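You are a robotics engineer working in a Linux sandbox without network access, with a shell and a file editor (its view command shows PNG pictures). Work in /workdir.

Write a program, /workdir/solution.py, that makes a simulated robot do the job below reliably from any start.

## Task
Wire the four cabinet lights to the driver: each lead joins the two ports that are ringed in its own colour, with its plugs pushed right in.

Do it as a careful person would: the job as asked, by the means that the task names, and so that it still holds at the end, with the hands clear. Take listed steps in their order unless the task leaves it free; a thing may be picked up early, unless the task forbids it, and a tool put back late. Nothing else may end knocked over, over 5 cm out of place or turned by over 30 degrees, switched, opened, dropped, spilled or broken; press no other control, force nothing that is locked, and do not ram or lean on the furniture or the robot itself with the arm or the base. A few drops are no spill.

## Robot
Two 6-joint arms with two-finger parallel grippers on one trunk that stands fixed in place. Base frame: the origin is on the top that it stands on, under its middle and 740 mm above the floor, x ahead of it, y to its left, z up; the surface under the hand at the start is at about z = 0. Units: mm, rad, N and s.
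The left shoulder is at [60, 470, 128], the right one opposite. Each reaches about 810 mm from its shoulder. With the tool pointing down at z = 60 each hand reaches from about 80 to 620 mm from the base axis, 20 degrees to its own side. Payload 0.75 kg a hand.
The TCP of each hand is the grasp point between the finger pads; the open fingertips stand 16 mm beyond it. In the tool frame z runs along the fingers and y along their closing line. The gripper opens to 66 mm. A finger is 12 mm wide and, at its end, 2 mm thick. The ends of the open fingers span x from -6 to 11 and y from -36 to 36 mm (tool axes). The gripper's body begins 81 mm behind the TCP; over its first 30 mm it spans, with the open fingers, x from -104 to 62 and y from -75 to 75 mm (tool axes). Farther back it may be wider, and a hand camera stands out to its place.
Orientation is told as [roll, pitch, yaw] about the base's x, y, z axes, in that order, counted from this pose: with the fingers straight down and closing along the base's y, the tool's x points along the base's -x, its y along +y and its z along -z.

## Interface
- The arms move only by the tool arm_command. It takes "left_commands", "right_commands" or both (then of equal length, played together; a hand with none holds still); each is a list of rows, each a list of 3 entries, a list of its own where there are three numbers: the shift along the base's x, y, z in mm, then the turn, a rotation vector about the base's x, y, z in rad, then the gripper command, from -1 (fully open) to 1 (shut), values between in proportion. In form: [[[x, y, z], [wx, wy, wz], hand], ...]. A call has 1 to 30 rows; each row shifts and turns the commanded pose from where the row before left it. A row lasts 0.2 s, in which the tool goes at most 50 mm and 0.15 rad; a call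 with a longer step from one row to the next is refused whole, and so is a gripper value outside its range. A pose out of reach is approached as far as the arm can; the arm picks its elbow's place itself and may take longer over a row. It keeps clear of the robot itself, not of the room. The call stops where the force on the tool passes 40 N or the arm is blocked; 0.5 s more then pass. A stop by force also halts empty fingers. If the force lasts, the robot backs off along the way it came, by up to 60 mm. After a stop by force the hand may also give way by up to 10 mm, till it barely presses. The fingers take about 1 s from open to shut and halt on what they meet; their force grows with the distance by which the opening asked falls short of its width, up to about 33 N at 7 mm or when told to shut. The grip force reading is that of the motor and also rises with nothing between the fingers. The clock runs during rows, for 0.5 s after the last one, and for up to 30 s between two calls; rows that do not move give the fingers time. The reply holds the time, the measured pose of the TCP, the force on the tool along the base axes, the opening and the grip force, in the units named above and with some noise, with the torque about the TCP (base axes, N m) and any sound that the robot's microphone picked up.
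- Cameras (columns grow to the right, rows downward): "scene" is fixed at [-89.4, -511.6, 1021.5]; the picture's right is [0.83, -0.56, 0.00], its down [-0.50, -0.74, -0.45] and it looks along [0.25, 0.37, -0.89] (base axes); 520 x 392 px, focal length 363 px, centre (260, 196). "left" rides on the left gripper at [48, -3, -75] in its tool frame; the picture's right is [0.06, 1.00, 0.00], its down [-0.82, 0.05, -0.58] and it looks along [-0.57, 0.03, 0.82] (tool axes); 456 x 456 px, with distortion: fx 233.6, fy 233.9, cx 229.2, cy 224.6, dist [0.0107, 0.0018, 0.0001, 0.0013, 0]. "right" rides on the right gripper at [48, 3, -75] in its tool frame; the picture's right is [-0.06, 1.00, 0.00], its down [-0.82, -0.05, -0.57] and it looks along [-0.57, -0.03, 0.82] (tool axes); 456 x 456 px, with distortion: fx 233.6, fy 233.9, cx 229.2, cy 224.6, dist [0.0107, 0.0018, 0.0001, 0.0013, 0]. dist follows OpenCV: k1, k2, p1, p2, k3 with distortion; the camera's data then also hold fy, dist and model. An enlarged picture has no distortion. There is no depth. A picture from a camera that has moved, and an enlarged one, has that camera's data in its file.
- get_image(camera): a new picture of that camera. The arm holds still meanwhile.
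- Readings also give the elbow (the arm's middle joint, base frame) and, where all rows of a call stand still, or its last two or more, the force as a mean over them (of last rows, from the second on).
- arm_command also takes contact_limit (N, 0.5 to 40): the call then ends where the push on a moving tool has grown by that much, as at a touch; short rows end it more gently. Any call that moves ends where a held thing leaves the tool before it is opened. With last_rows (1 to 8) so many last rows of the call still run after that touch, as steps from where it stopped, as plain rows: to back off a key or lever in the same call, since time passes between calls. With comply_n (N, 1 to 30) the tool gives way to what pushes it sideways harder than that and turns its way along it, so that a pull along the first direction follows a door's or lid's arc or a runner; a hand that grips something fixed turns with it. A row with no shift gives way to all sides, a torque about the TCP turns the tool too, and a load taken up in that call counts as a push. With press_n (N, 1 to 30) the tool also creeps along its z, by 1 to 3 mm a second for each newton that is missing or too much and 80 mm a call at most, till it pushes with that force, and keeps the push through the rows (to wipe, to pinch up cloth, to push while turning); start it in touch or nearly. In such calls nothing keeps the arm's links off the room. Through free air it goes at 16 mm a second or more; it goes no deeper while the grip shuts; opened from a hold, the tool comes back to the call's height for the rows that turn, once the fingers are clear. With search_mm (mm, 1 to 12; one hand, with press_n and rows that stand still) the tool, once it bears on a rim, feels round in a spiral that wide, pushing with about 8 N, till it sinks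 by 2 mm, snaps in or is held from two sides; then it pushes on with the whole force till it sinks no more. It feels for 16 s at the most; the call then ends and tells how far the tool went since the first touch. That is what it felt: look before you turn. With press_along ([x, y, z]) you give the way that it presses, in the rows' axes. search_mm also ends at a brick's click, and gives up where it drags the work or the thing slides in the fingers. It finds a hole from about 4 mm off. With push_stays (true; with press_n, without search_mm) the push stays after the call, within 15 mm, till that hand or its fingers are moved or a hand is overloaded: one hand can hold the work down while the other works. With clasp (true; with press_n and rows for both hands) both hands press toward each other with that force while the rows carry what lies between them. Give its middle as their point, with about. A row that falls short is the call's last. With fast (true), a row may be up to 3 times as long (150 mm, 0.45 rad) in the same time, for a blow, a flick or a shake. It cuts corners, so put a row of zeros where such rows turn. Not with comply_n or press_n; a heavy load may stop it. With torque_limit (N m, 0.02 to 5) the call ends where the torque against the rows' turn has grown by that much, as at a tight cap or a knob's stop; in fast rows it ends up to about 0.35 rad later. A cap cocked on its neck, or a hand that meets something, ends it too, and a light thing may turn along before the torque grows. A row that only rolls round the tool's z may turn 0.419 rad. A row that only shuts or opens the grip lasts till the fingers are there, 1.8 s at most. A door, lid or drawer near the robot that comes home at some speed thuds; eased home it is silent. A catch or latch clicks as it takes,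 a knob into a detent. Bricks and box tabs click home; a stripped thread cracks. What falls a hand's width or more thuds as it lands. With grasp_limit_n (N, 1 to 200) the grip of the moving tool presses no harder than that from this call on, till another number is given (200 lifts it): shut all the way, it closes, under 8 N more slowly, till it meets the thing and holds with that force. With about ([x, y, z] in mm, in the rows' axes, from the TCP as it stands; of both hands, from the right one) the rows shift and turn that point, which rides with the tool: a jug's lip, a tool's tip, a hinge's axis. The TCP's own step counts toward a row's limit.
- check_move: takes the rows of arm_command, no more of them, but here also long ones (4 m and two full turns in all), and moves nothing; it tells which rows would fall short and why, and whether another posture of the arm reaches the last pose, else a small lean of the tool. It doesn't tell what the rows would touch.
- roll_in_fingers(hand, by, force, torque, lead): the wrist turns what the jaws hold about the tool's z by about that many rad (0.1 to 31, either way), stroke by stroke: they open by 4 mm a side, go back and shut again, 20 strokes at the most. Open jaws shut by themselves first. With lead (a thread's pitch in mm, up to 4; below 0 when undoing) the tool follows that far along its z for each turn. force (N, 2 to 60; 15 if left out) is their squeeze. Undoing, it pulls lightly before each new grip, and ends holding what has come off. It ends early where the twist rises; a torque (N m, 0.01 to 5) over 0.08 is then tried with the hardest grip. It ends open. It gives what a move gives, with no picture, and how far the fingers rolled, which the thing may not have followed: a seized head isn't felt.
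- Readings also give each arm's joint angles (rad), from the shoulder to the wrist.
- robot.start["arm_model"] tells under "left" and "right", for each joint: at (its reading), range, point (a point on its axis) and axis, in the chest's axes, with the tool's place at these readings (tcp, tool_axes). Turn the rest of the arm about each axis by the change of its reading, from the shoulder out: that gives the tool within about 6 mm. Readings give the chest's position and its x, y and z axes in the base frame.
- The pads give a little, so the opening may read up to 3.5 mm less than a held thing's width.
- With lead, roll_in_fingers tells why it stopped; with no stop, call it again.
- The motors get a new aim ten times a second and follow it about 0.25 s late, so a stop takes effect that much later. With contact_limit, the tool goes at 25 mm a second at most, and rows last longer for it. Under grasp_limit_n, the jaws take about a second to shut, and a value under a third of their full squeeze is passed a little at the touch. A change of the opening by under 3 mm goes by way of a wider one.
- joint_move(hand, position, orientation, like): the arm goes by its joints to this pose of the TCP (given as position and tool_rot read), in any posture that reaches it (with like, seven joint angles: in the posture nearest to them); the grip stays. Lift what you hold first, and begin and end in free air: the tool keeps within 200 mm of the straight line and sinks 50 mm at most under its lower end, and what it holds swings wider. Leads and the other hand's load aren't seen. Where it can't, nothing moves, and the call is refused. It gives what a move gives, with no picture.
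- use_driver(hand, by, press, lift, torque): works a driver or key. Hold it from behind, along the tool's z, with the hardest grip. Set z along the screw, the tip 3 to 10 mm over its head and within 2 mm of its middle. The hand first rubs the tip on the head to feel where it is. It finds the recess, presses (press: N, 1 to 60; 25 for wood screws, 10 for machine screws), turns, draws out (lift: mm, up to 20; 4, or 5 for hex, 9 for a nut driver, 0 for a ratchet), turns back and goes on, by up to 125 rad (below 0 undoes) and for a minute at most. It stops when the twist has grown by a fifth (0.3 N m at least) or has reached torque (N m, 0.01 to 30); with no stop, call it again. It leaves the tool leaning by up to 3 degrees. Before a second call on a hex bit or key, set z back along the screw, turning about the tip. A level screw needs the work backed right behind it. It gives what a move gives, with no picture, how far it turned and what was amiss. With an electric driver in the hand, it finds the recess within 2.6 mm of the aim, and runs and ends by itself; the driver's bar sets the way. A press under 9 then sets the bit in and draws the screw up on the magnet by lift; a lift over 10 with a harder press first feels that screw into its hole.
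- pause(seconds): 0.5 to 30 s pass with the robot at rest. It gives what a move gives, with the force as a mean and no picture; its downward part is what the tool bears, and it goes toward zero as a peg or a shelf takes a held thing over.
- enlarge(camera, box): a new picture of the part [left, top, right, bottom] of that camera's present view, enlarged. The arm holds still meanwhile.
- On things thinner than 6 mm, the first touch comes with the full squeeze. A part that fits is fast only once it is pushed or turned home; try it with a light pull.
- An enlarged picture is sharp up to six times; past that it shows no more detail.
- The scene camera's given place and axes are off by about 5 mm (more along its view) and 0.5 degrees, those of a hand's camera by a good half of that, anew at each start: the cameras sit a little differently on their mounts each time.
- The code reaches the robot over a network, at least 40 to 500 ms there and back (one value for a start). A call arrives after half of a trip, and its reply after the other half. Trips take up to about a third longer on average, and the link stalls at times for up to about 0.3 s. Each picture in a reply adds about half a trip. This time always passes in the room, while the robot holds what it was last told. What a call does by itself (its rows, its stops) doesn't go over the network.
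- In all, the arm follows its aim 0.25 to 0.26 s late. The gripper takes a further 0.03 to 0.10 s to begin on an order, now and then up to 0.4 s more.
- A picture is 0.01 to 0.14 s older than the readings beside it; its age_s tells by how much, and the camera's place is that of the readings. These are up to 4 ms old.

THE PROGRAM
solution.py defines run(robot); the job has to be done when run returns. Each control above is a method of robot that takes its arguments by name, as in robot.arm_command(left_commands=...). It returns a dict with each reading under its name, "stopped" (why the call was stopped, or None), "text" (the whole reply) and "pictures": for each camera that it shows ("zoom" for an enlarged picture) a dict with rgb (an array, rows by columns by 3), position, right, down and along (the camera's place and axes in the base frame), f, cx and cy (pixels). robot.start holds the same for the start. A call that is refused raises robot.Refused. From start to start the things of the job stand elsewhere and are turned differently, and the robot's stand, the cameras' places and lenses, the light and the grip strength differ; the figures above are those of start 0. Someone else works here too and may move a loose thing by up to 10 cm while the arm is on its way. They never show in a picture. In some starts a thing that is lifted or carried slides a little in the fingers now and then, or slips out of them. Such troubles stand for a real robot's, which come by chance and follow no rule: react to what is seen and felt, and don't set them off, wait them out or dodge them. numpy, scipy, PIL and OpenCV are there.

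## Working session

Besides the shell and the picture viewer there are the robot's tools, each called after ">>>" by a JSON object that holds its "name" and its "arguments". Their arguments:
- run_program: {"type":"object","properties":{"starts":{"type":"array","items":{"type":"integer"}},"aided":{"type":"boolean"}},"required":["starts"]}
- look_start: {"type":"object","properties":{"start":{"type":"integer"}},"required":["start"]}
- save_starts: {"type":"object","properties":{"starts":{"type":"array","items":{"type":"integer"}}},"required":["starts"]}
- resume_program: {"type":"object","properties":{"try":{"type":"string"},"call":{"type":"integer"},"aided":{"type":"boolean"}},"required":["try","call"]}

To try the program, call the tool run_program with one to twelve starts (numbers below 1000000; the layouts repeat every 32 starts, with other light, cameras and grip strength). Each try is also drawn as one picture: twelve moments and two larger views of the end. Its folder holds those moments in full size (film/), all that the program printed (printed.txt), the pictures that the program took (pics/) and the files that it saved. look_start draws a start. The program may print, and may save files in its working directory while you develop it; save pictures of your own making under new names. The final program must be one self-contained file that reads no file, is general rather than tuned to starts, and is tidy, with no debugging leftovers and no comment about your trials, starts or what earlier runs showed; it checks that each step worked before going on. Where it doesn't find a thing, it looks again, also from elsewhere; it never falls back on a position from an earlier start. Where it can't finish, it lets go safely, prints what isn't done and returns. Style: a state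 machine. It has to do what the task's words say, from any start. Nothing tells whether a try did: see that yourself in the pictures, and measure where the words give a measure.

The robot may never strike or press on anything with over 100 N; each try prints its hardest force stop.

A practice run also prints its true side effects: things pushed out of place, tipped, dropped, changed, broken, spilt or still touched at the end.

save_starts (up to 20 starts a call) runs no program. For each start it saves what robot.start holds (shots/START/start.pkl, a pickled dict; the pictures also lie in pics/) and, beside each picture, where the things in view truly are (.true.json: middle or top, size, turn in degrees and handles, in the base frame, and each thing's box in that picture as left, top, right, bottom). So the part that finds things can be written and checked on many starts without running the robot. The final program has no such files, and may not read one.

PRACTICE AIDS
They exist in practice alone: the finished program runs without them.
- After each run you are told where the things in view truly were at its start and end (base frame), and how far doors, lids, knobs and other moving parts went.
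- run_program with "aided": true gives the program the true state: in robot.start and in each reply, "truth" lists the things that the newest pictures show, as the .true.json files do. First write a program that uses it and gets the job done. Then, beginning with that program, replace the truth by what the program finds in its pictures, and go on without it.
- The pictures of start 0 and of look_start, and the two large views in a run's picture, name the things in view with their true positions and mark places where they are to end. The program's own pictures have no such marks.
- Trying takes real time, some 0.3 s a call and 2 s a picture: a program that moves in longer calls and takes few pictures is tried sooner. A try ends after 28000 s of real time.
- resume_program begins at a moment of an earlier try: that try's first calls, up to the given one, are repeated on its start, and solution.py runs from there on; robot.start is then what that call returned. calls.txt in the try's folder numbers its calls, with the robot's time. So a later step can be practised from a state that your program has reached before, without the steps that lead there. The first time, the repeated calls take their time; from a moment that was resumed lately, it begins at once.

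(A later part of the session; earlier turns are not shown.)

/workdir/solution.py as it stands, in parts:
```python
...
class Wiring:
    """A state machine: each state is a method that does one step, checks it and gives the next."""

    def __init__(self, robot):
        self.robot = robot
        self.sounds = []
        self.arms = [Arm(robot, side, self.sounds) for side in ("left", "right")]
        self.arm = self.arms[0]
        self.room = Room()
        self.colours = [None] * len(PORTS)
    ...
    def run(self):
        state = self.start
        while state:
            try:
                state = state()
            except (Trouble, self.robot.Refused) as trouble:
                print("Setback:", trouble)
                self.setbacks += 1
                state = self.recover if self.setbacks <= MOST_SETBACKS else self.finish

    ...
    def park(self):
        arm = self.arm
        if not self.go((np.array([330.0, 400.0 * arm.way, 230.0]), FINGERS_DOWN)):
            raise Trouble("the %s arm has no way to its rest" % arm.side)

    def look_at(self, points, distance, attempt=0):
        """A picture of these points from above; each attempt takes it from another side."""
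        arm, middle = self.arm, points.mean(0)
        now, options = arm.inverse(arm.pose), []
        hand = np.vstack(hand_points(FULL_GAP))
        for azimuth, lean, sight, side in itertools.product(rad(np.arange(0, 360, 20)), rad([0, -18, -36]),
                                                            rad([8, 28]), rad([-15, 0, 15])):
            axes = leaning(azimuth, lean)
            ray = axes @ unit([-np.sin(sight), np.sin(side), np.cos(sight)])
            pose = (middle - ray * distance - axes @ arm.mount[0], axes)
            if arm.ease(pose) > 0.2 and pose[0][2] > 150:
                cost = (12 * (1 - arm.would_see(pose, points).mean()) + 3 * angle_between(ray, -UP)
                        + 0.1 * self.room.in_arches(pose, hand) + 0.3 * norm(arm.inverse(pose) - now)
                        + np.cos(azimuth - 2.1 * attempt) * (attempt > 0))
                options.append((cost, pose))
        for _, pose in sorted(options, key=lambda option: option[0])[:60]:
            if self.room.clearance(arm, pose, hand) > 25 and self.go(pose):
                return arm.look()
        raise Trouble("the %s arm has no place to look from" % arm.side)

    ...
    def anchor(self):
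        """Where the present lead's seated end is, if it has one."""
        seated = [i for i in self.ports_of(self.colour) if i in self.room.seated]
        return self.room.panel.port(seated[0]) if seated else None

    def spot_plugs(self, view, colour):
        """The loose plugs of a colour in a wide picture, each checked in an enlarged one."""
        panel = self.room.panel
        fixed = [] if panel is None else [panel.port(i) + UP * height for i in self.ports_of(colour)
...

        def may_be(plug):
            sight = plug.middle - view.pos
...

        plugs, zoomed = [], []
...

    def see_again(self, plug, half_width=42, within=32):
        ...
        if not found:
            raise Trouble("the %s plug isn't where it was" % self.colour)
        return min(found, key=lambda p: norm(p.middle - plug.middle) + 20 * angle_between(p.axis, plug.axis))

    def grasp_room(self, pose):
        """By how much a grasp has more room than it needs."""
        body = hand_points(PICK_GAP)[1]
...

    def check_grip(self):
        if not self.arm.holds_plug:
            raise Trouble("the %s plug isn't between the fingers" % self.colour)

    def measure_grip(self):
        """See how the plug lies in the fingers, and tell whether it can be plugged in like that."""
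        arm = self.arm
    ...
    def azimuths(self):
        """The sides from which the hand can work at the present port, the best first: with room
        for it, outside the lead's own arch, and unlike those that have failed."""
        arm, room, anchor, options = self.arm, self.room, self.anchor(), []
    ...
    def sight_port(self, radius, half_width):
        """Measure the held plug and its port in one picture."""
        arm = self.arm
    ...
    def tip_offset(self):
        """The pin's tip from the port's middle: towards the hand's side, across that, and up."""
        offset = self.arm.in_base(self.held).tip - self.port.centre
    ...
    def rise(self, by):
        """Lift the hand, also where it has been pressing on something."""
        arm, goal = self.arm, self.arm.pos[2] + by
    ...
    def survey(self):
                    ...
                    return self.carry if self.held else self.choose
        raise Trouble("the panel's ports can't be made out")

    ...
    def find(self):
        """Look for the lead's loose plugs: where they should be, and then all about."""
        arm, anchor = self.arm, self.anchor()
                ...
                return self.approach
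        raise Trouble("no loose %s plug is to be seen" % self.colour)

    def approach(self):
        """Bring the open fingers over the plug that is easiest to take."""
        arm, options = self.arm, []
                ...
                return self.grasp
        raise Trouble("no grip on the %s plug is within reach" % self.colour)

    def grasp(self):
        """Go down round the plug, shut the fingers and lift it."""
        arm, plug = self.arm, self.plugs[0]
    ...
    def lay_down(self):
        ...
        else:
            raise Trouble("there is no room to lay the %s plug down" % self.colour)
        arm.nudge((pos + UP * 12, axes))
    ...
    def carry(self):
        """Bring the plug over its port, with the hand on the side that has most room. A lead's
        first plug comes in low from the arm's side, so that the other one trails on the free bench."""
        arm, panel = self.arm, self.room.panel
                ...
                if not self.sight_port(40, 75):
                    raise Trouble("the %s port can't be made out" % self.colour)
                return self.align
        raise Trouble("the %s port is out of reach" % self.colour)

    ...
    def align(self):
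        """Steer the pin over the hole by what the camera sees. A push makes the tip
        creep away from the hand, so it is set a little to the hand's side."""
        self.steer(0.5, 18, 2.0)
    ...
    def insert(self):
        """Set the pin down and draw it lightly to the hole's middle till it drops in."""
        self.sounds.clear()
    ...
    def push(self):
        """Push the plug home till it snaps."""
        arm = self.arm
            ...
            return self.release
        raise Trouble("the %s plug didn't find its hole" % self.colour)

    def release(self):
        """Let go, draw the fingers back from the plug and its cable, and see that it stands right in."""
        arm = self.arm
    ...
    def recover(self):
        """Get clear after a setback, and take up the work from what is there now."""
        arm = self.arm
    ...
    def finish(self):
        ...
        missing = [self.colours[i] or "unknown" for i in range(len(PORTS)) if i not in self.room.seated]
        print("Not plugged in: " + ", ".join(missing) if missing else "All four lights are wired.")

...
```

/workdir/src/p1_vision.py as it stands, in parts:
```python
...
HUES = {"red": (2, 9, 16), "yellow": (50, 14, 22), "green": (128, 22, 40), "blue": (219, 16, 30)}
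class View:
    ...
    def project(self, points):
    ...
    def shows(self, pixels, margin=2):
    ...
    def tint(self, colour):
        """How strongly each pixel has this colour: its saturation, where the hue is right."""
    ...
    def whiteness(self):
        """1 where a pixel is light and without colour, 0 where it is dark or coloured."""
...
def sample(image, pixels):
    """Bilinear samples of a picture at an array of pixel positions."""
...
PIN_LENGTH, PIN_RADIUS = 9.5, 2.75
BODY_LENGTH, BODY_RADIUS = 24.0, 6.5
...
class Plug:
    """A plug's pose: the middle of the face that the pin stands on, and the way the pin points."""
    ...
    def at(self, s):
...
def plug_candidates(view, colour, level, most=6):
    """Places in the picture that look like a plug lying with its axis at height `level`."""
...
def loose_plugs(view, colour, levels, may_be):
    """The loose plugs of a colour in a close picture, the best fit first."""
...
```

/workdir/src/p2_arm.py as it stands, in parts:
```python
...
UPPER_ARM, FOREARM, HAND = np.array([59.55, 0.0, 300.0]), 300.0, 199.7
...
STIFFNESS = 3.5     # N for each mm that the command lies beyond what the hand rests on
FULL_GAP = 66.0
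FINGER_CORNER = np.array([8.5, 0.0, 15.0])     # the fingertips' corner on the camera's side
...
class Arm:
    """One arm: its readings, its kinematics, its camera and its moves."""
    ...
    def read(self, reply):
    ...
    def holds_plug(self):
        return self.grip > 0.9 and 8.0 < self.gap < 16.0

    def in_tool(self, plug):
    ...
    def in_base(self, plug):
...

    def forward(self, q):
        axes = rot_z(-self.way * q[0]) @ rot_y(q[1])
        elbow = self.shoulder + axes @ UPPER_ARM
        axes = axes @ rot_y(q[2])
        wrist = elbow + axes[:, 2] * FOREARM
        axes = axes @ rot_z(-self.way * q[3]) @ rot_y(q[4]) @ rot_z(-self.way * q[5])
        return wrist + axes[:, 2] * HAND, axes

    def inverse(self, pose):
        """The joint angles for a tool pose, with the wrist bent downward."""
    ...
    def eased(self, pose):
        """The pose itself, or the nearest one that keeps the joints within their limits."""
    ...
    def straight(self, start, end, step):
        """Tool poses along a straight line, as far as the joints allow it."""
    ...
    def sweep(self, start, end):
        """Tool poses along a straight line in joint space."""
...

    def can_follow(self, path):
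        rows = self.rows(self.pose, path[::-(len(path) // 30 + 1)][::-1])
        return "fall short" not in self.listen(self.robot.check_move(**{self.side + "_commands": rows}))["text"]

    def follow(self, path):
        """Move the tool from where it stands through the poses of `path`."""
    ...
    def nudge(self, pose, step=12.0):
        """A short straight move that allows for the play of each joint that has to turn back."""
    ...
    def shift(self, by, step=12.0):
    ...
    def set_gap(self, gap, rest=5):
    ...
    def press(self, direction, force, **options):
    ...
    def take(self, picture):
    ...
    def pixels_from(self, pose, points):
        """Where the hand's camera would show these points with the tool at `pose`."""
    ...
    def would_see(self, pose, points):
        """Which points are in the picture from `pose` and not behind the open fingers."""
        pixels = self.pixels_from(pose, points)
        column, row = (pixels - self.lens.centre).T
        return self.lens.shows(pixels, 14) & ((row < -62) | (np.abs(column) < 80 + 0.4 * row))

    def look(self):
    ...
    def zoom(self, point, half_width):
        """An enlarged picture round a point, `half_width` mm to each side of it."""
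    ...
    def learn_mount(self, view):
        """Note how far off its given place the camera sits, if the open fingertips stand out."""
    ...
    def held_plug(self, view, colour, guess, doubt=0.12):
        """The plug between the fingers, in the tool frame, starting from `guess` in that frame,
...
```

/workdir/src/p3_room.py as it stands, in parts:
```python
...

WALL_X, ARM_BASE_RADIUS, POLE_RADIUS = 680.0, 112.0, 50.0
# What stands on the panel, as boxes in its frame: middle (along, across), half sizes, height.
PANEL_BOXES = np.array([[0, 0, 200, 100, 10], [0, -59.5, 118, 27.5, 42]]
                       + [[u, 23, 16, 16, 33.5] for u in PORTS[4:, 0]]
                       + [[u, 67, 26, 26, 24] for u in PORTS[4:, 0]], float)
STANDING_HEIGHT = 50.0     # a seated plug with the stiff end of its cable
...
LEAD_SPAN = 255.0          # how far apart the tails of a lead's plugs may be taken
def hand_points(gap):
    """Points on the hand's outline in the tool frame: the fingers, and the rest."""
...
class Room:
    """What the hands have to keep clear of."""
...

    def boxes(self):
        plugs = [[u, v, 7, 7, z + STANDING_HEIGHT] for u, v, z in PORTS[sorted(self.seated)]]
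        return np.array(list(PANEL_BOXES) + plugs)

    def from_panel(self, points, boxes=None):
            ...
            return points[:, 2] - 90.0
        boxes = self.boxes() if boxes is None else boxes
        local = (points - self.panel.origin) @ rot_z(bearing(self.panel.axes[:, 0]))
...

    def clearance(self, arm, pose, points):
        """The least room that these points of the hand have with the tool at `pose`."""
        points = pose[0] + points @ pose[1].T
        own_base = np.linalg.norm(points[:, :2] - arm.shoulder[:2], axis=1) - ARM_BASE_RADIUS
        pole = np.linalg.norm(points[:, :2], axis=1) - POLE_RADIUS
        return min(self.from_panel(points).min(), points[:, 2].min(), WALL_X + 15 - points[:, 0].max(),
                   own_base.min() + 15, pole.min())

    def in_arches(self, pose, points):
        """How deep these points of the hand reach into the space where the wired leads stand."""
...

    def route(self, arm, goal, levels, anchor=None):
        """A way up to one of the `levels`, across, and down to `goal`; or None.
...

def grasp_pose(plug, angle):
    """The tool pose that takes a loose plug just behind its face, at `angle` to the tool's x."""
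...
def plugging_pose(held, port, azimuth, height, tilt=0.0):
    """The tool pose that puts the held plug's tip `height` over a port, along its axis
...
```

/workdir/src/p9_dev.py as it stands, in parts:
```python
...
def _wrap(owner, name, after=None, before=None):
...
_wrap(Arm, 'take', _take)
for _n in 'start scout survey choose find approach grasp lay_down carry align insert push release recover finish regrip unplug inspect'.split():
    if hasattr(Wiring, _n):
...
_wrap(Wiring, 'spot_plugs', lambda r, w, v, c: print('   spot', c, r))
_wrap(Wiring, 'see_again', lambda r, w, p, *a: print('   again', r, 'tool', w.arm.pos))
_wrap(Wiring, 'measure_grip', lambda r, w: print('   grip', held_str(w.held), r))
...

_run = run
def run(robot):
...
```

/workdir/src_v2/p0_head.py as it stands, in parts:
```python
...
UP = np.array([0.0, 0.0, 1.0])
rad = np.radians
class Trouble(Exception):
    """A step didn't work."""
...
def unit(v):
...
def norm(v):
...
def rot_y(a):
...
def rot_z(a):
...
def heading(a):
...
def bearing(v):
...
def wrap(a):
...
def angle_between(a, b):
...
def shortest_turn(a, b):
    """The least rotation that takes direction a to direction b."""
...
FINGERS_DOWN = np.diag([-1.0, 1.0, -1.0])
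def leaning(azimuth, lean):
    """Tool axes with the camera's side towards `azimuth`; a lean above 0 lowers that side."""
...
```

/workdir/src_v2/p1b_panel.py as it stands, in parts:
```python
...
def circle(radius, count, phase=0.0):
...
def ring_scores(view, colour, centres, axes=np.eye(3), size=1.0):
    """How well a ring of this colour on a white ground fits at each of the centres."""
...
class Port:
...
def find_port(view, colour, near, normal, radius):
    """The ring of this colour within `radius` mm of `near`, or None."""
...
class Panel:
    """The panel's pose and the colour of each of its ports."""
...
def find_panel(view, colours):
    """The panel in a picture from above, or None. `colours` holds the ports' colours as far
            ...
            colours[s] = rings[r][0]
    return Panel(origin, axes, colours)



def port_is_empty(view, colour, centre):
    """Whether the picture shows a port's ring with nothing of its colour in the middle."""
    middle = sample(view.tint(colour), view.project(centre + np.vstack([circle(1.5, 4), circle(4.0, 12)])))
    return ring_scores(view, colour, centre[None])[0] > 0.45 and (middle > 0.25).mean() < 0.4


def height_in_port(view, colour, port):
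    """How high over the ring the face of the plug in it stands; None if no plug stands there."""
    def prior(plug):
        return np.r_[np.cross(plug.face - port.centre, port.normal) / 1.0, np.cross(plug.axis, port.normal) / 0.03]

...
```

```bash
cd /workdir; rm -rf src_v3; cp -r src src_v3; python3 - <<'E'
import re
def sub(f,a,b,n=1):
    s=open(f).read(); assert s.count(a)>=1,(f,a); open(f,'w').write(s.replace(a,b,n))
P='src/p1b_panel.py'
sub(P,'''    return Panel(origin, axes, colours)



def port_is_empty(view, colour, centre):
    """Whether the picture shows a port's ring with nothing of its colour in the middle."""
    middle = sample(view.tint(colour), view.project(centre + np.vstack([circle(1.5, 4), circle(4.0, 12)])))
    return ring_scores(view, colour, centre[None])[0] > 0.45 and (middle > 0.25).mean() < 0.4
''','''    return Panel(origin, axes, colours)


def may_be_empty(view, colour, centre):
    """Whether a wide picture shows a port's ring with little of its colour in the middle."""
    middle = sample(view.tint(colour), view.project(centre + np.vstack([circle(1.5, 4), circle(4.0, 12)])))
    return ring_scores(view, colour, centre[None])[0] > 0.45 and (middle > 0.25).mean() < 0.4


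def socket_shows(view, port):
    """Whether a close picture shows the bare metal rim of a port's socket."""
    rim = port.centre + circle(5.0, 24) @ shortest_turn(UP, port.normal).T
    return (sample(view.whiteness(), view.project(rim)) > 0.4).mean() > 0.5
''')
A='src/p2_arm.py'
sub(A,"return self.grip > 0.9 and 8.0 < self.gap < 16.0","return self.grip > 0.9 and 8.0 < self.gap < 13.8")
sub(A,'''    def forward(self, q):
        axes = rot_z(-self.way * q[0]) @ rot_y(q[1])
        elbow = self.shoulder + axes @ UPPER_ARM
        axes = axes @ rot_y(q[2])
        wrist = elbow + axes[:, 2] * FOREARM
        axes = axes @ rot_z(-self.way * q[3]) @ rot_y(q[4]) @ rot_z(-self.way * q[5])
        return wrist + axes[:, 2] * HAND, axes
''','''    def forearm(self, q):
        """The elbow's place and the forearm's axes."""
        axes = rot_z(-self.way * q[0]) @ rot_y(q[1])
        return self.shoulder + axes @ UPPER_ARM, axes @ rot_y(q[2])

    def forward(self, q):
        elbow, axes = self.forearm(q)
        wrist = elbow + axes[:, 2] * FOREARM
        axes = axes @ rot_z(-self.way * q[3]) @ rot_y(q[4]) @ rot_z(-self.way * q[5])
        return wrist + axes[:, 2] * HAND, axes
''')
sub(A,'''        """Which points are in the picture from `pose` and not behind the open fingers."""
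        pixels = self.pixels_from(pose, points)
        column, row = (pixels - self.lens.centre).T
        return self.lens.shows(pixels, 14) & ((row < -62) | (np.abs(column) < 80 + 0.4 * row))
''','''        """Which points are in the picture from `pose` and not behind the fingers."""
        pixels = self.pixels_from(pose, points)
        column, row = (pixels - self.lens.centre).T
        free = (row < -62) | (np.abs(column) < 80 + 0.4 * row) if self.grip < 0 else row < -80
        return self.lens.shows(pixels, 14) & free
''')
sub(A,'''    def can_follow(self, path):
        rows = self.rows(self.pose, path[::-(len(path) // 30 + 1)][::-1])
''','''    def can_follow(self, path, then=()):
        rows = self.rows(self.pose, path[::-(len(path) // 26 + 1)][::-1] + list(then))
''')
R='src/p3_room.py'
sub(R,"WALL_X, ARM_BASE_RADIUS, POLE_RADIUS = 680.0, 112.0, 50.0","WALL_X, ARM_BASE_RADIUS, POLE_RADIUS, FOREARM_RADIUS = 695.0, 97.0, 40.0, 28.0")
sub(R,'''    def clearance(self, arm, pose, points):
        """The least room that these points of the hand have with the tool at `pose`."""
        points = pose[0] + points @ pose[1].T
        own_base = np.linalg.norm(points[:, :2] - arm.shoulder[:2], axis=1) - ARM_BASE_RADIUS
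        pole = np.linalg.norm(points[:, :2], axis=1) - POLE_RADIUS
        return min(self.from_panel(points).min(), points[:, 2].min(), WALL_X + 15 - points[:, 0].max(),
                   own_base.min() + 15, pole.min())
''','''    def room_below(self, pose, points):
        """How far these points of the hand keep from the bench and the panel with the tool at `pose`."""
        points = pose[0] + points @ pose[1].T
        return min(self.from_panel(points).min(), points[:, 2].min())

    def room_aside(self, arm, pose, points):
        """How far they and the forearm keep from the wall, the arm's own base and the robot's pole."""
        points = (pose[0] + points @ pose[1].T)[:, :2]
        elbow, axes = arm.forearm(arm.inverse(pose))
        forearm = (elbow + np.linspace(0, FOREARM, 10)[:, None] * axes[:, 2])[:, :2]
        return min(WALL_X - points[:, 0].max(),
                   np.linalg.norm(points - arm.shoulder[:2], axis=1).min() - ARM_BASE_RADIUS,
                   np.linalg.norm(points, axis=1).min() - POLE_RADIUS,
                   np.linalg.norm(forearm, axis=1).min() - POLE_RADIUS - FOREARM_RADIUS)

    def clearance(self, arm, pose, points):
        return min(self.room_below(pose, points), self.room_aside(arm, pose, points))
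''')
s=open(R).read(); i=s.index('    def route('); j=s.index('def grasp_pose')
s=s[:i]+'''    def routes(self, arm, goal, levels, anchor=None):
        """The ways up to one of the `levels`, across, and down to `goal`, the best first.
        With `anchor`, the hand holds a lead whose other end is seated there."""
        if arm.ease(goal) < 0.05:
            return []
        points, options = np.vstack(hand_points(FULL_GAP * (1 - arm.grip) / 2)), []
        tether = np.inf if anchor is None else max(LEAD_SPAN, self.span(arm.pose, anchor) + 10)
        for detour, level in itertools.product((0, 1), levels):
            if detour and options:
                break
            lift, drop = [arm.eased((np.r_[pos[:2], max(pos[2], level)], axes)) for pos, axes in (arm.pose, goal)]
            below = min(self.room_below(pose, points) for pose in (lift, drop))
            aside = min(self.room_aside(arm, pose, points) for pose in (lift, drop))
            stations = [lift] + [arm.eased((pos + [70, 50 * arm.way, 0], axes)) for pos, axes in (lift, drop)
                                 if detour and self.room_aside(arm, (pos, axes), points) < 70] + [drop]
            across = [pose for a, b in zip(stations, stations[1:]) for pose in arm.sweep(a, b)]
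            if all(self.room_below(pose, points) > np.clip(below - 3, 10, 25)
                   and self.room_aside(arm, pose, points) > min(aside - 3, 25)
                   and self.span(pose, anchor) < tether for pose in [lift] + across):
                path = arm.straight(arm.pose, lift, 25) + across + arm.straight(drop, goal, 18)
                options.append((max(self.in_arches(pose, points) for pose in across) + 0.02 * level, path))
        return [path for _, path in sorted(options, key=lambda option: option[0])]

    @staticmethod
    def span(pose, anchor):
        return 0.0 if anchor is None else norm(pose[0] - anchor - UP * STANDING_HEIGHT)


'''+s[j:]
s+='''

def drawn_back(pose, by):
    return pose[0] - by * pose[1][:, 2], pose[1]
'''
open(R,'w').write(s)
E
cat > src/p4_job.py <<'E'


# ---------------------------------------------------------------- the job

# A plug is held at a slant to the tool's x, so that the hand stands beside it at the port.
SLANTS = rad([40, 35, 30, 24])    # from the best down
LEAST_SLANT = rad(17)
SPARE_SLANTS = rad([12, 0, 180])  # for tight places; the plug is then laid down and taken anew
USUAL_GRIP = Plug([11.5, 0.0, 19.5], rot_y(-SLANTS[0])[:, 0])
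PICK_GAP = 27.0
LEAD_REACH = 215.0                # how far from its seated end a lead's other plug may be laid
PLUGGING_FORCE = 14.0
HOME_HEIGHT = 2.0                 # a plug whose face stands higher over its ring isn't right in
RETREAT = 45.0                    # how far the fingers draw back from a plug that they have let go
MOST_SETBACKS = 30
DEEP_FIRST = True


class Wiring:
    """A state machine: each state is a method that does one step, checks it and gives the next."""

    def __init__(self, robot):
        self.robot = robot
        self.sounds = []
        self.arms = [Arm(robot, side, self.sounds) for side in ("left", "right")]
        self.arm = self.arms[0]
        self.room = Room()
        self.colours = [None] * len(PORTS)
        self.last_seen, self.worker = {}, {}
        self.proved, self.proud = set(), set()     # ports whose plugs were seen right in, or standing too high
        self.setbacks = self.misses = self.sweeps = 0
        self.colour = self.index = self.port = self.azimuth = self.angle = self.held = self.overview = None
        self.plugs, self.tried_azimuths = [], []

    def run(self):
        state = self.start
        while state:
            try:
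                state = state()
            except (Trouble, self.robot.Refused) as trouble:
                print("Setback:", trouble)
                self.setbacks += 1
                self.misses += 1
                state = self.recover if self.setbacks <= MOST_SETBACKS else self.finish

    # helpers: moving

    def go(self, goal, levels=(0, 150, 185, 220), then=()):
        """Move to a pose if there is a way to it, and on from there through the poses of `then`."""
        for path in self.room.routes(self.arm, goal, levels, self.anchor() if self.held else None):
            if self.arm.can_follow(path, then):
                self.arm.follow(path)
                return True
        return False

    def park(self):
        arm = self.arm
        if not any(self.go((np.array([x, y * arm.way, 230.0]), FINGERS_DOWN), (0, 150, 230, 300))
                   for x, y in ((330, 400), (400, 330))):
            raise Trouble("the %s arm has no way to its rest" % arm.side)

    def rise(self, by):
        """Lift the hand, also where it has been pressing on something."""
        arm, goal = self.arm, self.arm.pos[2] + by
        for _ in range(4):
            if arm.pos[2] < goal - 5:
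                arm.shift(UP * (goal - arm.pos[2]))

    def touch_force(self):
        return float(np.clip(self.arm.upward_force, 2.0, 8.0)) + 5.0

    def lowest(self, touch):
        """How low the hand may be sent without pressing harder than `touch`."""
        return self.arm.pos[2] + (self.arm.upward_force - touch) / STIFFNESS

    def lower_to_touch(self, most):
        arm, (pos, axes), touch = self.arm, self.arm.pose, self.touch_force()
        for _ in range(int(most / 3)):
            if arm.upward_force < touch:
                arm.nudge((np.r_[pos[:2], arm.pos[2] - 3.0], axes), 3.0)

    # helpers: looking

    def look_at(self, points, distance, attempt=0, slope=0.0):
        """A picture of these points from above, or by `slope` from the side. Each attempt
        takes it from another direction."""
        arm, middle = self.arm, points.mean(0)
        now, options = arm.inverse(arm.pose), []
        hand = np.vstack(hand_points(FULL_GAP))
        for azimuth, lean, sight, side in itertools.product(rad(np.arange(0, 360, 20)), rad([0, -18, -36]) + slope,
                                                            rad([4, 28]), rad([-15, 0, 15])):
            axes = leaning(azimuth, lean)
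            ray = axes @ unit([-np.sin(sight), np.sin(side), np.cos(sight)])
            pose = (middle - ray * distance - axes @ arm.mount[0], axes)
            if arm.ease(pose) > 0.2 and pose[0][2] > 150:
                cost = (12 * (1 - arm.would_see(pose, points).mean()) + 3 * abs(angle_between(ray, -UP) - slope)
                        + 0.1 * self.room.in_arches(pose, hand) + 0.3 * norm(arm.inverse(pose) - now)
                        + 1.5 * np.cos(azimuth - 2.1 * attempt) * (attempt > 0))
                options.append((cost, pose))
        for _, pose in sorted(options, key=lambda option: option[0])[:80]:
            if self.room.clearance(arm, pose, hand) > 25 and self.go(pose):
                return arm.look()
        raise Trouble("the %s arm has no place to look from" % arm.side)

    def ports_of(self, colour):
        return [i for i, c in enumerate(self.colours) if c == colour]

    def anchor(self):
        """Where the present lead's seated end is, if it has one."""
        seated = [i for i in self.ports_of(self.colour) if i in self.room.seated]
        return self.room.panel.port(seated[0]) if seated else None

    def spot_plugs(self, view, colour):
        """The loose plugs of a colour in a wide picture, each checked in an enlarged one."""
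        panel = self.room.panel
        fixed = [] if panel is None else [panel.port(i) + UP * height for i in self.ports_of(colour)
                                          for height in ((0, 15, 30) if i in self.room.seated else (0,))]

        def may_be(plug):
            sight = plug.middle - view.pos
            return all(angle_between(sight, point - view.pos) * norm(sight) > 15 for point in fixed)

        plugs, zoomed = [], []
        for guess in filter(may_be, plug_candidates(view, colour, 9.0, 10)):
            if len(zoomed) < 4 and all(norm(guess.middle - place) > 48 for place in zoomed):
                zoomed.append(guess.middle)
                for plug in loose_plugs(self.arm.zoom(guess.middle, 75), colour, (9.0, 40.0), may_be):
                    if plug.quality > 0.72 and all(norm(plug.middle - other.middle) > 11 for other in plugs):
                        plugs.append(plug)
            if len(plugs) + len(self.room.seated & set(self.ports_of(colour))) >= 2:
                break
        return plugs

    def see_again(self, plug, half_widths=(42, 70)):
        for half_width in half_widths:
            view = self.arm.zoom(plug.middle, half_width)
            found = loose_plugs(view, self.colour, (plug.middle[2],),
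                                lambda p: norm(p.middle - plug.middle) < 0.8 * half_width)
            if found:
                return min(found, key=lambda p: norm(p.middle - plug.middle) + 20 * angle_between(p.axis, plug.axis))
        raise Trouble("the %s plug isn't where it was" % self.colour)

    def examine(self, index, near, radius):
        """Take a close picture of a port that should have its plug, and note what it shows."""
        colour = self.colours[index]
        view = self.arm.zoom(near.centre + UP * 16, 30 + radius)
        port = find_port(view, colour, near.centre, near.normal, radius)
        if port and socket_shows(view, port):
            self.room.seated.discard(index)
        elif port and angle_between(view.pos - port.centre, port.normal) > rad(22):
            height = height_in_port(view, colour, port)
            if height is not None:
                (self.proud if height > HOME_HEIGHT else self.proved).add(index)
        return port

    # helpers: gripping

    def grasp_room(self, pose):
        """By how much a grasp has more room than it needs."""
        body = hand_points(PICK_GAP)[1]
        from_panel = self.room.from_panel(pose[0] + body @ pose[1].T).min()
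        return min(self.room.clearance(self.arm, pose, body) - 12, from_panel - 20, 200 * self.arm.ease(pose) - 25)

    def check_grip(self):
        if not self.arm.holds_plug:
            raise Trouble("the %s plug isn't between the fingers" % self.colour)

    def measure_grip(self):
        """See how the plug lies in the fingers, and tell whether it can be plugged in like that."""
        arm = self.arm
        self.check_grip()
        self.held = arm.held_plug(arm.zoom(arm.in_base(self.held).at(-12), 32), self.colour, self.held)
        return self.grip_will_do()

    def grip_will_do(self):
        ahead = (self.held.face - FINGER_CORNER) @ self.held.axis
        return self.held.quality > 0.5 and 1.5 < ahead < 14 and LEAST_SLANT < self.held.slant < rad(70)

    def put_down(self):
        """Lay the held plug on the bench where there is room for a good grip, and let go of it."""
        arm, anchor, options = self.arm, self.anchor(), []
        now = arm.in_base(self.held)
        self.angle = SLANTS[0] if anchor is None else SLANTS[2]
        for x, y, way in itertools.product(range(80, 561, 30), range(-150, 521, 30), rad(np.arange(0, 360, 20))):
            plug = Plug([x, y * arm.way, BODY_RADIUS], heading(way))
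            cost = norm((plug.middle - now.middle)[:2])
            if anchor is None:
                options.append((cost + 70 * angle_between(plug.axis, now.axis) + 2 * max(260 - y, 0), plug))
            elif norm(plug.tail - anchor) < LEAD_REACH:
                outward = angle_between(plug.axis, (plug.tail - anchor) * [1, 1, 0])
                options.append((cost + 100 * abs(outward - rad(25)), plug))
        for _, plug in sorted(options, key=lambda option: option[0]):
            if (self.room.from_panel(np.array([plug.tip, plug.tail])).min() < 25
                    or self.grasp_room(grasp_pose(plug, self.angle)) < 8):
                continue
            axes = grasp_pose(plug, self.held.slant)[1]
            pos = plug.face - axes @ self.held.face
            if self.grasp_room((pos, axes)) > 0 and self.go((pos + UP * 45, axes), (0, 100, 140, 180, 220)):
                break
        else:
            raise Trouble("there is no room to lay the %s plug down" % self.colour)
        arm.nudge((pos + UP * 20, axes))
        self.lower_to_touch(39)
        plug, self.held = arm.in_base(self.held), None
        self.last_seen[self.colour] = plug.middle
        arm.set_gap(PICK_GAP)
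        return plug

    # helpers: plugging in

    def azimuths(self, held):
        """The sides from which the hand can work at the present port, the best first: with room
        for it, outside the leads' arches, and unlike those that have failed."""
        arm, room, options = self.arm, self.room, []
        fingers, body = hand_points(2 * BODY_RADIUS)
        hand = np.vstack([fingers, body])
        others = sorted(room.seated - {self.index})
        anchors = [room.panel.port(i) for i in others if self.colours[i] == self.colour]
        wanted = bearing(self.port.centre - anchors[0]) if anchors else arm.way * np.pi / 2
        for azimuth in arm.way * rad(np.arange(-20, 220, 10)):
            pos, axes = home = plugging_pose(held, self.port, azimuth, -PIN_LENGTH)
            over, back = self.over_port(held, azimuth), drawn_back(home, RETREAT)
            ease = min(arm.ease(pose) for pose in (home, over, back))
            free = min(room.clearance(arm, pose, body) for pose in (home, back))
            if ease < 0.1 or free < 5:
                continue
            aside = room.from_panel(pos + hand @ axes.T, room.plug_boxes(others)).min() if others else 35
            cost = (15 * abs(wrap(azimuth - wanted)) - 1.5 * min(aside, 22) - min(free, 20) - 50 * min(ease, 0.3)
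                    + 0.15 * room.in_arches(home, body)
                    + sum(20 * max(1 - abs(wrap(azimuth - tried)) / rad(25), 0) for tried in self.tried_azimuths))
            options.append((cost, azimuth))
        return [azimuth for _, azimuth in sorted(options)]

    def over_port(self, held, azimuth):
        """Where a carried plug arrives: over its port, with the camera raised for a good view of it."""
        return plugging_pose(held, self.port, azimuth, 38, max(rad(50) - held.slant, 0.0))

    def note_port(self, port):
        self.room.panel.origin += port.centre - self.room.panel.port(self.index)
        self.port = port

    def sight_port(self, radius, half_width):
        """Measure the held plug and its port in one picture."""
        arm = self.arm
        self.check_grip()
        view = arm.zoom((arm.in_base(self.held).tail + 1.2 * self.port.centre - UP * 8) / 2.2, half_width)
        held = arm.held_plug(view, self.colour, self.held, 0.004)
        if held.quality > 0.6:
            self.held = held
        port = find_port(view, self.colour, self.port.centre, self.port.normal, radius)
        if port:
            self.note_port(port)
        return port is not None

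    def tip_offset(self):
        """The pin's tip from the port's middle: towards the hand's side, across that, and up."""
        offset = self.arm.in_base(self.held).tip - self.port.centre
        return offset @ shortest_turn(UP, self.port.normal) @ rot_z(self.azimuth)

    def aim(self, along, height, step):
        pos, axes = plugging_pose(self.held, self.port, self.azimuth, height)
        self.arm.nudge((pos + along * heading(self.azimuth), axes), step)

    def steer(self, along, height, within):
        for _ in range(4):
            self.aim(along, height, 8.0)
            miss = self.tip_offset() - [along, 0, height]
            if (norm(miss[:2]) < within and abs(miss[2]) < 2.0) or self.arm.upward_force > 18:
                break

    # states

    def start(self):
        for self.arm in self.arms:
            self.arm.set_gap(FULL_GAP, 1)
            self.park()
        return self.scout

    def scout(self):
        """Each hand looks over its own side of the bench; the leads that it sees are its work."""
        for self.arm in self.arms:
            area = np.array([[x, y * self.arm.way, 0.0] for x in (220, 340, 460, 580) for y in (290, 410, 530)])
            view = self.look_at(area, 320)
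            self.arm.learn_mount(view)
            for colour in HUES:
                if colour not in self.worker:
                    plugs = [plug for plug in self.spot_plugs(view, colour) if plug.middle[1] * self.arm.way > 0]
                    if plugs:
                        self.worker[colour] = self.arm
                        self.last_seen[colour] = np.mean([plug.middle for plug in plugs], 0)
            self.park()
        self.arm = self.arms[0]
        return self.survey

    def survey(self):
        """Find the panel and its ports' colours, and see that the seated plugs are still there."""
        if not self.held:
            self.arm.set_gap(FULL_GAP, 1)
        panel = self.room.panel or Panel(np.array([320.0, 0.0, 0.0]), rot_z(-np.pi / 2), self.colours)
        for attempt in range(6):
            self.overview = self.look_at(panel.place(PORTS), 310, attempt)
            seen = find_panel(self.overview, self.colours)
            if seen:
                panel = self.room.panel = seen
                self.colours = seen.colours
                for i in sorted(self.room.seated):
                    if may_be_empty(self.overview, self.colours[i], panel.port(i)):
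                        self.examine(i, Port(panel.port(i), panel.axes[:, 2], 0.0), 6)
                if all(self.colours):
                    return self.carry if self.held else self.choose
        raise Trouble("the panel's ports can't be made out")

    def choose(self):
        """Finish the lead that is begun; else take the one that reaches farthest in. Its inner
        port comes first, so that the hand never has to reach in past a standing plug."""
        jobs, panel = [], self.room.panel
        for colour in HUES:
            ports = self.ports_of(colour)
            arm = self.worker.setdefault(colour, self.arms[int(panel.place(PORTS[ports]).mean(0)[1] < panel.origin[1])])
            depth = {i: -PORTS[i, 0] * np.sign(panel.axes[1, 0]) * arm.way for i in ports if i not in self.room.seated}
            if depth:
                jobs.append((len(depth), arm is not self.arm, max(depth.values()) * (-1 if DEEP_FIRST else 1), max(depth, key=depth.get), arm))
        if not jobs:
            return self.inspect
        *_, index, arm = min(jobs, key=lambda job: job[:4])
        if index != self.index:
            self.index, self.colour, self.tried_azimuths, self.misses, self.sweeps = index, self.colours[index], [], 0, 0
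        if self.misses >= 5:
            self.worker[self.colour] = arm = self.arms[1 - self.arms.index(arm)]
            self.misses = 0
        if arm is self.arm:
            return self.find
        self.park()
        self.arm = arm
        return self.survey

    def find(self):
        """Look for the lead's loose plugs: where they should be, and then all about."""
        arm, anchor = self.arm, self.anchor()
        first = self.last_seen.get(self.colour, np.array([380.0, 400.0 * arm.way, 0.0]))
        if anchor is None:
            places = [first, first] + [np.array([x, y * arm.way, 0.0]) for y in (280, 460, 80, -120) for x in (290, 460)]
        else:
            places = [anchor + reach * heading(bearing(first - anchor) - arm.way * rad(aside))
                      for reach in (160, 110) for aside in (15, 75, -50, 135, 200)]
        for attempt, place in enumerate(places, self.misses):
            view = self.look_at(place * [1, 1, 0] + np.vstack([circle(50, 4), circle(110, 8)]), 300, attempt)
            arm.learn_mount(view)
            self.plugs = self.spot_plugs(view, self.colour)
            if self.plugs:
                self.last_seen[self.colour] = self.plugs[0].middle
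                return self.approach
        raise Trouble("no loose %s plug is to be seen" % self.colour)

    def approach(self):
        """Bring the open fingers over the plug that is easiest to take."""
        arm, options = self.arm, []
        for plug in self.plugs:
            for rank, angle in enumerate(np.r_[SLANTS, SPARE_SLANTS]):
                room = self.grasp_room(grasp_pose(plug, angle))
                on_arch = self.anchor() is not None and rad(27) < angle - plug.dip < np.pi / 2
                if room > 0 and not on_arch:
                    options.append((rank - plug.quality - min(room, 10) / 20, angle, plug))
        for _, angle, plug in sorted(options, key=lambda option: option[0]):
            pos, axes = grasp_pose(plug, angle)
            if self.go((pos + UP * 75, axes), then=[(pos, axes)]):
                plug = self.see_again(plug, (70, 120))
                arm.set_gap(PICK_GAP, 1)
                pos, axes = grasp_pose(plug, angle)
                arm.nudge((pos + UP * 24, axes))
                self.plugs, self.angle = [plug], angle
                return self.grasp
        self.misses += 2
        raise Trouble("no grip on the %s plug is within reach" % self.colour)

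    def grasp(self):
        """Go down round the plug, shut the fingers and lift it."""
        arm, plug, touch = self.arm, self.plugs[0], self.touch_force()
        for attempt in range(6):
            self.plugs = [plug] = [self.see_again(plug)]
            goal, axes = grasp_pose(plug, self.angle)
            pos = np.r_[goal[:2], max(goal[2], self.lowest(touch)) if attempt else goal[2] + 3.5]
            off = pos - arm.pos
            if attempt and norm(off[:2]) < 1.6 and abs(off[2]) < 1.3:
                break
            arm.nudge((pos, axes), 6.0)
        if arm.pos[2] - goal[2] > 6.0:
            return self.sweep_out
        taken = arm.in_tool(plug)
        self.held = Plug(taken.face * [1, 0, 1], taken.axis * [1, 0, 1])
        arm.set_gap(0.0, 6)
        self.check_grip()
        self.rise(55)
        self.check_grip()
        return self.carry if self.angle < np.pi / 2 and self.measure_grip() else self.lay_down

    def sweep_out(self):
        """A finger has come down on something beside the plug: slide it off that, and with
        it sweep the plug into the open."""
        arm, plug = self.arm, self.plugs[0]
        self.sweeps += 1
        if self.sweeps % 4 == 0:
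            raise Trouble("the fingers can't get down round the %s plug" % self.colour)
        (start, axes), goal = arm.pose, grasp_pose(plug, self.angle)[0]
        across = unit(axes[:, 1] * [1, 1, 0])
        left, right = self.room.from_panel(plug.middle + np.outer([25, -25], across))
        way = across * np.sign(left - right + 1e-3) * (-1 if self.sweeps % 4 == 3 else 1)
        for step in range(1, 8):
            arm.nudge((np.r_[(start + 4 * step * way)[:2], max(goal[2] + 1.5, self.lowest(5.0))], axes), 4.0)
        arm.shift(-6 * way)
        self.rise(20)
        self.plugs = [Plug(plug.face + 18 * way, plug.axis)]
        return self.grasp

    def lay_down(self):
        """Put the plug down in the open to take it anew."""
        arm, reversed_grip = self.arm, abs(self.held.slant) > np.pi / 2
        plug = self.put_down()
        if reversed_grip:
            self.rise(70)
            return self.survey
        self.plugs = [plug]
        pos, axes = grasp_pose(plug, self.angle)
        arm.nudge((pos + UP * 10, axes))
        return self.grasp

    def carry(self):
        """Bring the plug over its port, with the hand on the side that has most room. A lead's
        first plug comes in low from the arm's side, so that the other one trails on the free bench."""
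        arm, panel = self.arm, self.room.panel
        self.port = Port(panel.port(self.index), UP, 0.0)
        for self.azimuth in self.azimuths(self.held):
            pos, axes = self.over_port(self.held, self.azimuth)
            home = plugging_pose(self.held, self.port, self.azimuth, -PIN_LENGTH)
            if self.anchor() is None and norm((pos - arm.pos)[:2]) > 200:
                outward = panel.axes[:, 0] * np.sign(panel.axes[1, 0]) * arm.way
                back = panel.axes[:, 1] * (0.35 if PORTS[self.index, 1] > 0 else 0.8)
                self.go((pos + 170 * unit((outward - back) * [1, 1, 0]) + UP * 20, axes), (100, 130, 160))
            if self.go((pos, axes), (100, 130, 160, 190, 220), [home, drawn_back(home, RETREAT)]):
                self.tried_azimuths.append(self.azimuth)
                return self.align if self.measure_grip() else self.lay_down
        raise Trouble("the %s port is out of reach" % self.colour)

    def align(self):
        """Steer the pin over the hole by what the camera sees. A push makes the tip
        creep away from the hand, so it is set a little to the hand's side."""
        if not self.sight_port(45, 90):
            raise Trouble("the %s port can't be made out" % self.colour)
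        for _ in range(3):
            self.steer(0.5, 20, 2.0)
            if not (self.sight_port(12, 46) or self.sight_port(36, 85)):
                raise Trouble("the %s port can't be made out" % self.colour)
            if norm(self.tip_offset() - [0.5, 0, 20]) < 10:
                break
        for _ in range(3):
            if not self.grip_will_do():
                self.rise(50)
                return self.lay_down
            self.steer(0.5, 3.5, 0.8)
            self.sight_port(6, 36)
            if norm(self.tip_offset()[:2] - [0.5, 0]) < 1.3:
                break
        if self.tip_offset()[2] > 7 or norm(self.tip_offset()[:2]) > 5:
            raise Trouble("something keeps the hand from the %s port" % self.colour)
        return self.insert

    def insert(self):
        """Set the pin down and draw it lightly to the hole's middle till it drops in."""
        for along in (0.5, -0.3, -1.0, -1.5):
            self.aim(along, -3.5, 3.0)
            self.sight_port(6, 36)
            if self.tip_offset()[2] < -2.5:
                break
        return self.push

    def push(self):
        """Push the plug home till it snaps."""
        arm, snaps = self.arm, self.sounds.count("snap")
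        arm.press(-self.port.normal, PLUGGING_FORCE, search_mm=4)
        if self.sounds.count("snap") == snaps:
            self.sight_port(8, 40)
            if self.tip_offset()[2] < -4:
                self.aim(-1.0, self.tip_offset()[2], 3.0)
                arm.press(-self.port.normal, 1.6 * PLUGGING_FORCE)
        if self.sounds.count("snap") > snaps or self.tip_offset()[2] < -6:
            return self.release
        raise Trouble("the %s plug didn't find its hole" % self.colour)

    def release(self):
        """Let go, draw the fingers back from the plug and its cable, and see that it stands right in."""
        arm = self.arm
        arm.set_gap(PICK_GAP - 3)
        self.held = None
        self.room.seated.add(self.index)
        self.proud.discard(self.index)
        arm.shift(UP * 6)
        arm.nudge(drawn_back(arm.pose, RETREAT))
        self.port = self.examine(self.index, self.port, 10) or self.port
        if self.index in self.proud:
            return self.regrip
        arm.shift(UP * 70 - 20 * arm.axes[:, 2] * (self.room.room_aside(arm, arm.pose, hand_points(0)[1]) > 40), 25.0)
        return self.survey

    def inspect(self):
        """Look at each plug from the side. A pop means that one has been pulled, so all are then in doubt."""
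        if "pop" in self.sounds:
            self.sounds.clear()
            self.proved.clear()
        for attempt in range(5):
            doubtful = sorted(self.room.seated - self.proved - self.proud)
            if doubtful:
                view = self.look_at(self.room.panel.place(PORTS), 330, attempt, rad(35))
                panel = self.room.panel = find_panel(view, self.colours) or self.room.panel
                for i in doubtful:
                    self.examine(i, Port(panel.port(i), panel.axes[:, 2], 0.0), 14)
        if len(self.room.seated) < len(PORTS):
            return self.survey
        return self.revisit if self.proud else self.finish

    def revisit(self):
        """Bring the open fingers to a plug that stands too high in its port."""
        self.index = min(self.proud)
        self.colour = self.colours[self.index]
        if self.arm is not self.worker[self.colour]:
            self.park()
            self.arm = self.worker[self.colour]
            return self.survey
        self.port = Port(self.room.panel.port(self.index), UP, 0.0)
        for self.azimuth in self.azimuths(USUAL_GRIP):
            home = plugging_pose(USUAL_GRIP, self.port, self.azimuth, -PIN_LENGTH)
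            self.arm.set_gap(PICK_GAP, 1)
            if self.go(drawn_back((home[0] + UP * 30, home[1]), RETREAT), (160, 190, 220), [home]):
                self.tried_azimuths.append(self.azimuth)
                return self.regrip
        raise Trouble("the %s port is out of reach" % self.colour)

    def regrip(self):
        """Take hold of a plug that stands too high in its port, to push it again."""
        arm = self.arm
        self.proud.discard(self.index)
        for back, radius in ((RETREAT, 30), (22, 12), (0, 6), (0, 6)):
            self.port = self.examine(self.index, self.port, radius) or self.port
            if self.index not in self.room.seated or (back and self.index in self.proved):
                self.proud.discard(self.index)
                return self.recover
            arm.nudge(drawn_back(plugging_pose(USUAL_GRIP, self.port, self.azimuth, 4 - PIN_LENGTH), back))
        self.held = USUAL_GRIP
        arm.set_gap(0.0, 6)
        self.check_grip()
        arm.press(-self.port.normal, 1.6 * PLUGGING_FORCE)
        self.setbacks += 1
        return self.release if self.setbacks <= MOST_SETBACKS else self.finish

    def recover(self):
        """Get clear after a setback, and take up the work from what is there now."""
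        arm = self.arm
        if self.held and arm.holds_plug and self.index not in self.room.seated:
            self.rise(max(105 - arm.pos[2], 0))
            if self.misses % 3 == 0 or not self.measure_grip():
                return self.lay_down
            return self.carry if self.misses % 3 == 1 else self.survey
        if self.held:
            self.last_seen[self.colour], self.held = arm.pos * [1, 1, 0], None
        if arm.gap < PICK_GAP - 7:
            arm.set_gap(PICK_GAP - 3)
        self.rise(max(130 - arm.pos[2], 0))
        return self.survey

    def finish(self):
        """Let go of whatever is held, take the hands away and tell what isn't done."""
        steps = [self.put_down] if self.held and self.arm.holds_plug and self.index not in self.room.seated else []
        steps += [lambda: self.arm.set_gap(PICK_GAP), lambda: self.rise(max(130 - self.arm.pos[2], 0))]
        for self.arm in sorted(self.arms, key=lambda arm: arm is not self.arm):
            for step in steps + [self.park]:
                try:
                    step()
                except (Trouble, self.robot.Refused) as trouble:
                    print("While clearing the hands:", trouble)
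            steps, self.held = [], None
        missing = ["%s at the %s" % (self.colours[i] or "a plug", "driver" if PORTS[i, 1] < 0 else "light")
                   for i in range(len(PORTS)) if i not in self.room.seated - self.proud]
        print("Not plugged in: " + ", ".join(missing) if missing else "All four lights are wired.")


def run(robot):
    Wiring(robot).run()
E
python3 - <<'E'
def sub(f,a,b,n=1):
    s=open(f).read(); assert s.count(a)>=1,(f,a); open(f,'w').write(s.replace(a,b,n))
R='/workdir/src/p3_room.py'
sub(R,'''    def boxes(self):
        plugs = [[u, v, 7, 7, z + STANDING_HEIGHT] for u, v, z in PORTS[sorted(self.seated)]]
        return np.array(list(PANEL_BOXES) + plugs)
''','''    @staticmethod
    def plug_boxes(ports):
        return np.array([[u, v, 7, 7, z + STANDING_HEIGHT] for u, v, z in PORTS[ports]]).reshape(-1, 5)
''')
sub(R,"boxes = self.boxes() if boxes is None else boxes","boxes = np.vstack([PANEL_BOXES, self.plug_boxes(sorted(self.seated))]) if boxes is None else boxes")
D='/workdir/src/p9_dev.py'
sub(D,"finish regrip unplug inspect","finish regrip revisit sweep_out inspect")
sub(D,"_wrap(Wiring, 'see_again', lambda r, w, p, *a:","_wrap(globals(), 'socket_shows', lambda r, *a: r and print('    socket shows'))\n_wrap(Wiring, 'see_again', lambda r, w, p, *a:")
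s=open(D).read(); s=s[:s.index('_run = run')]; open(D,'w').write(s)
E
dev/build.sh
```

```text
1609 solution.py
```

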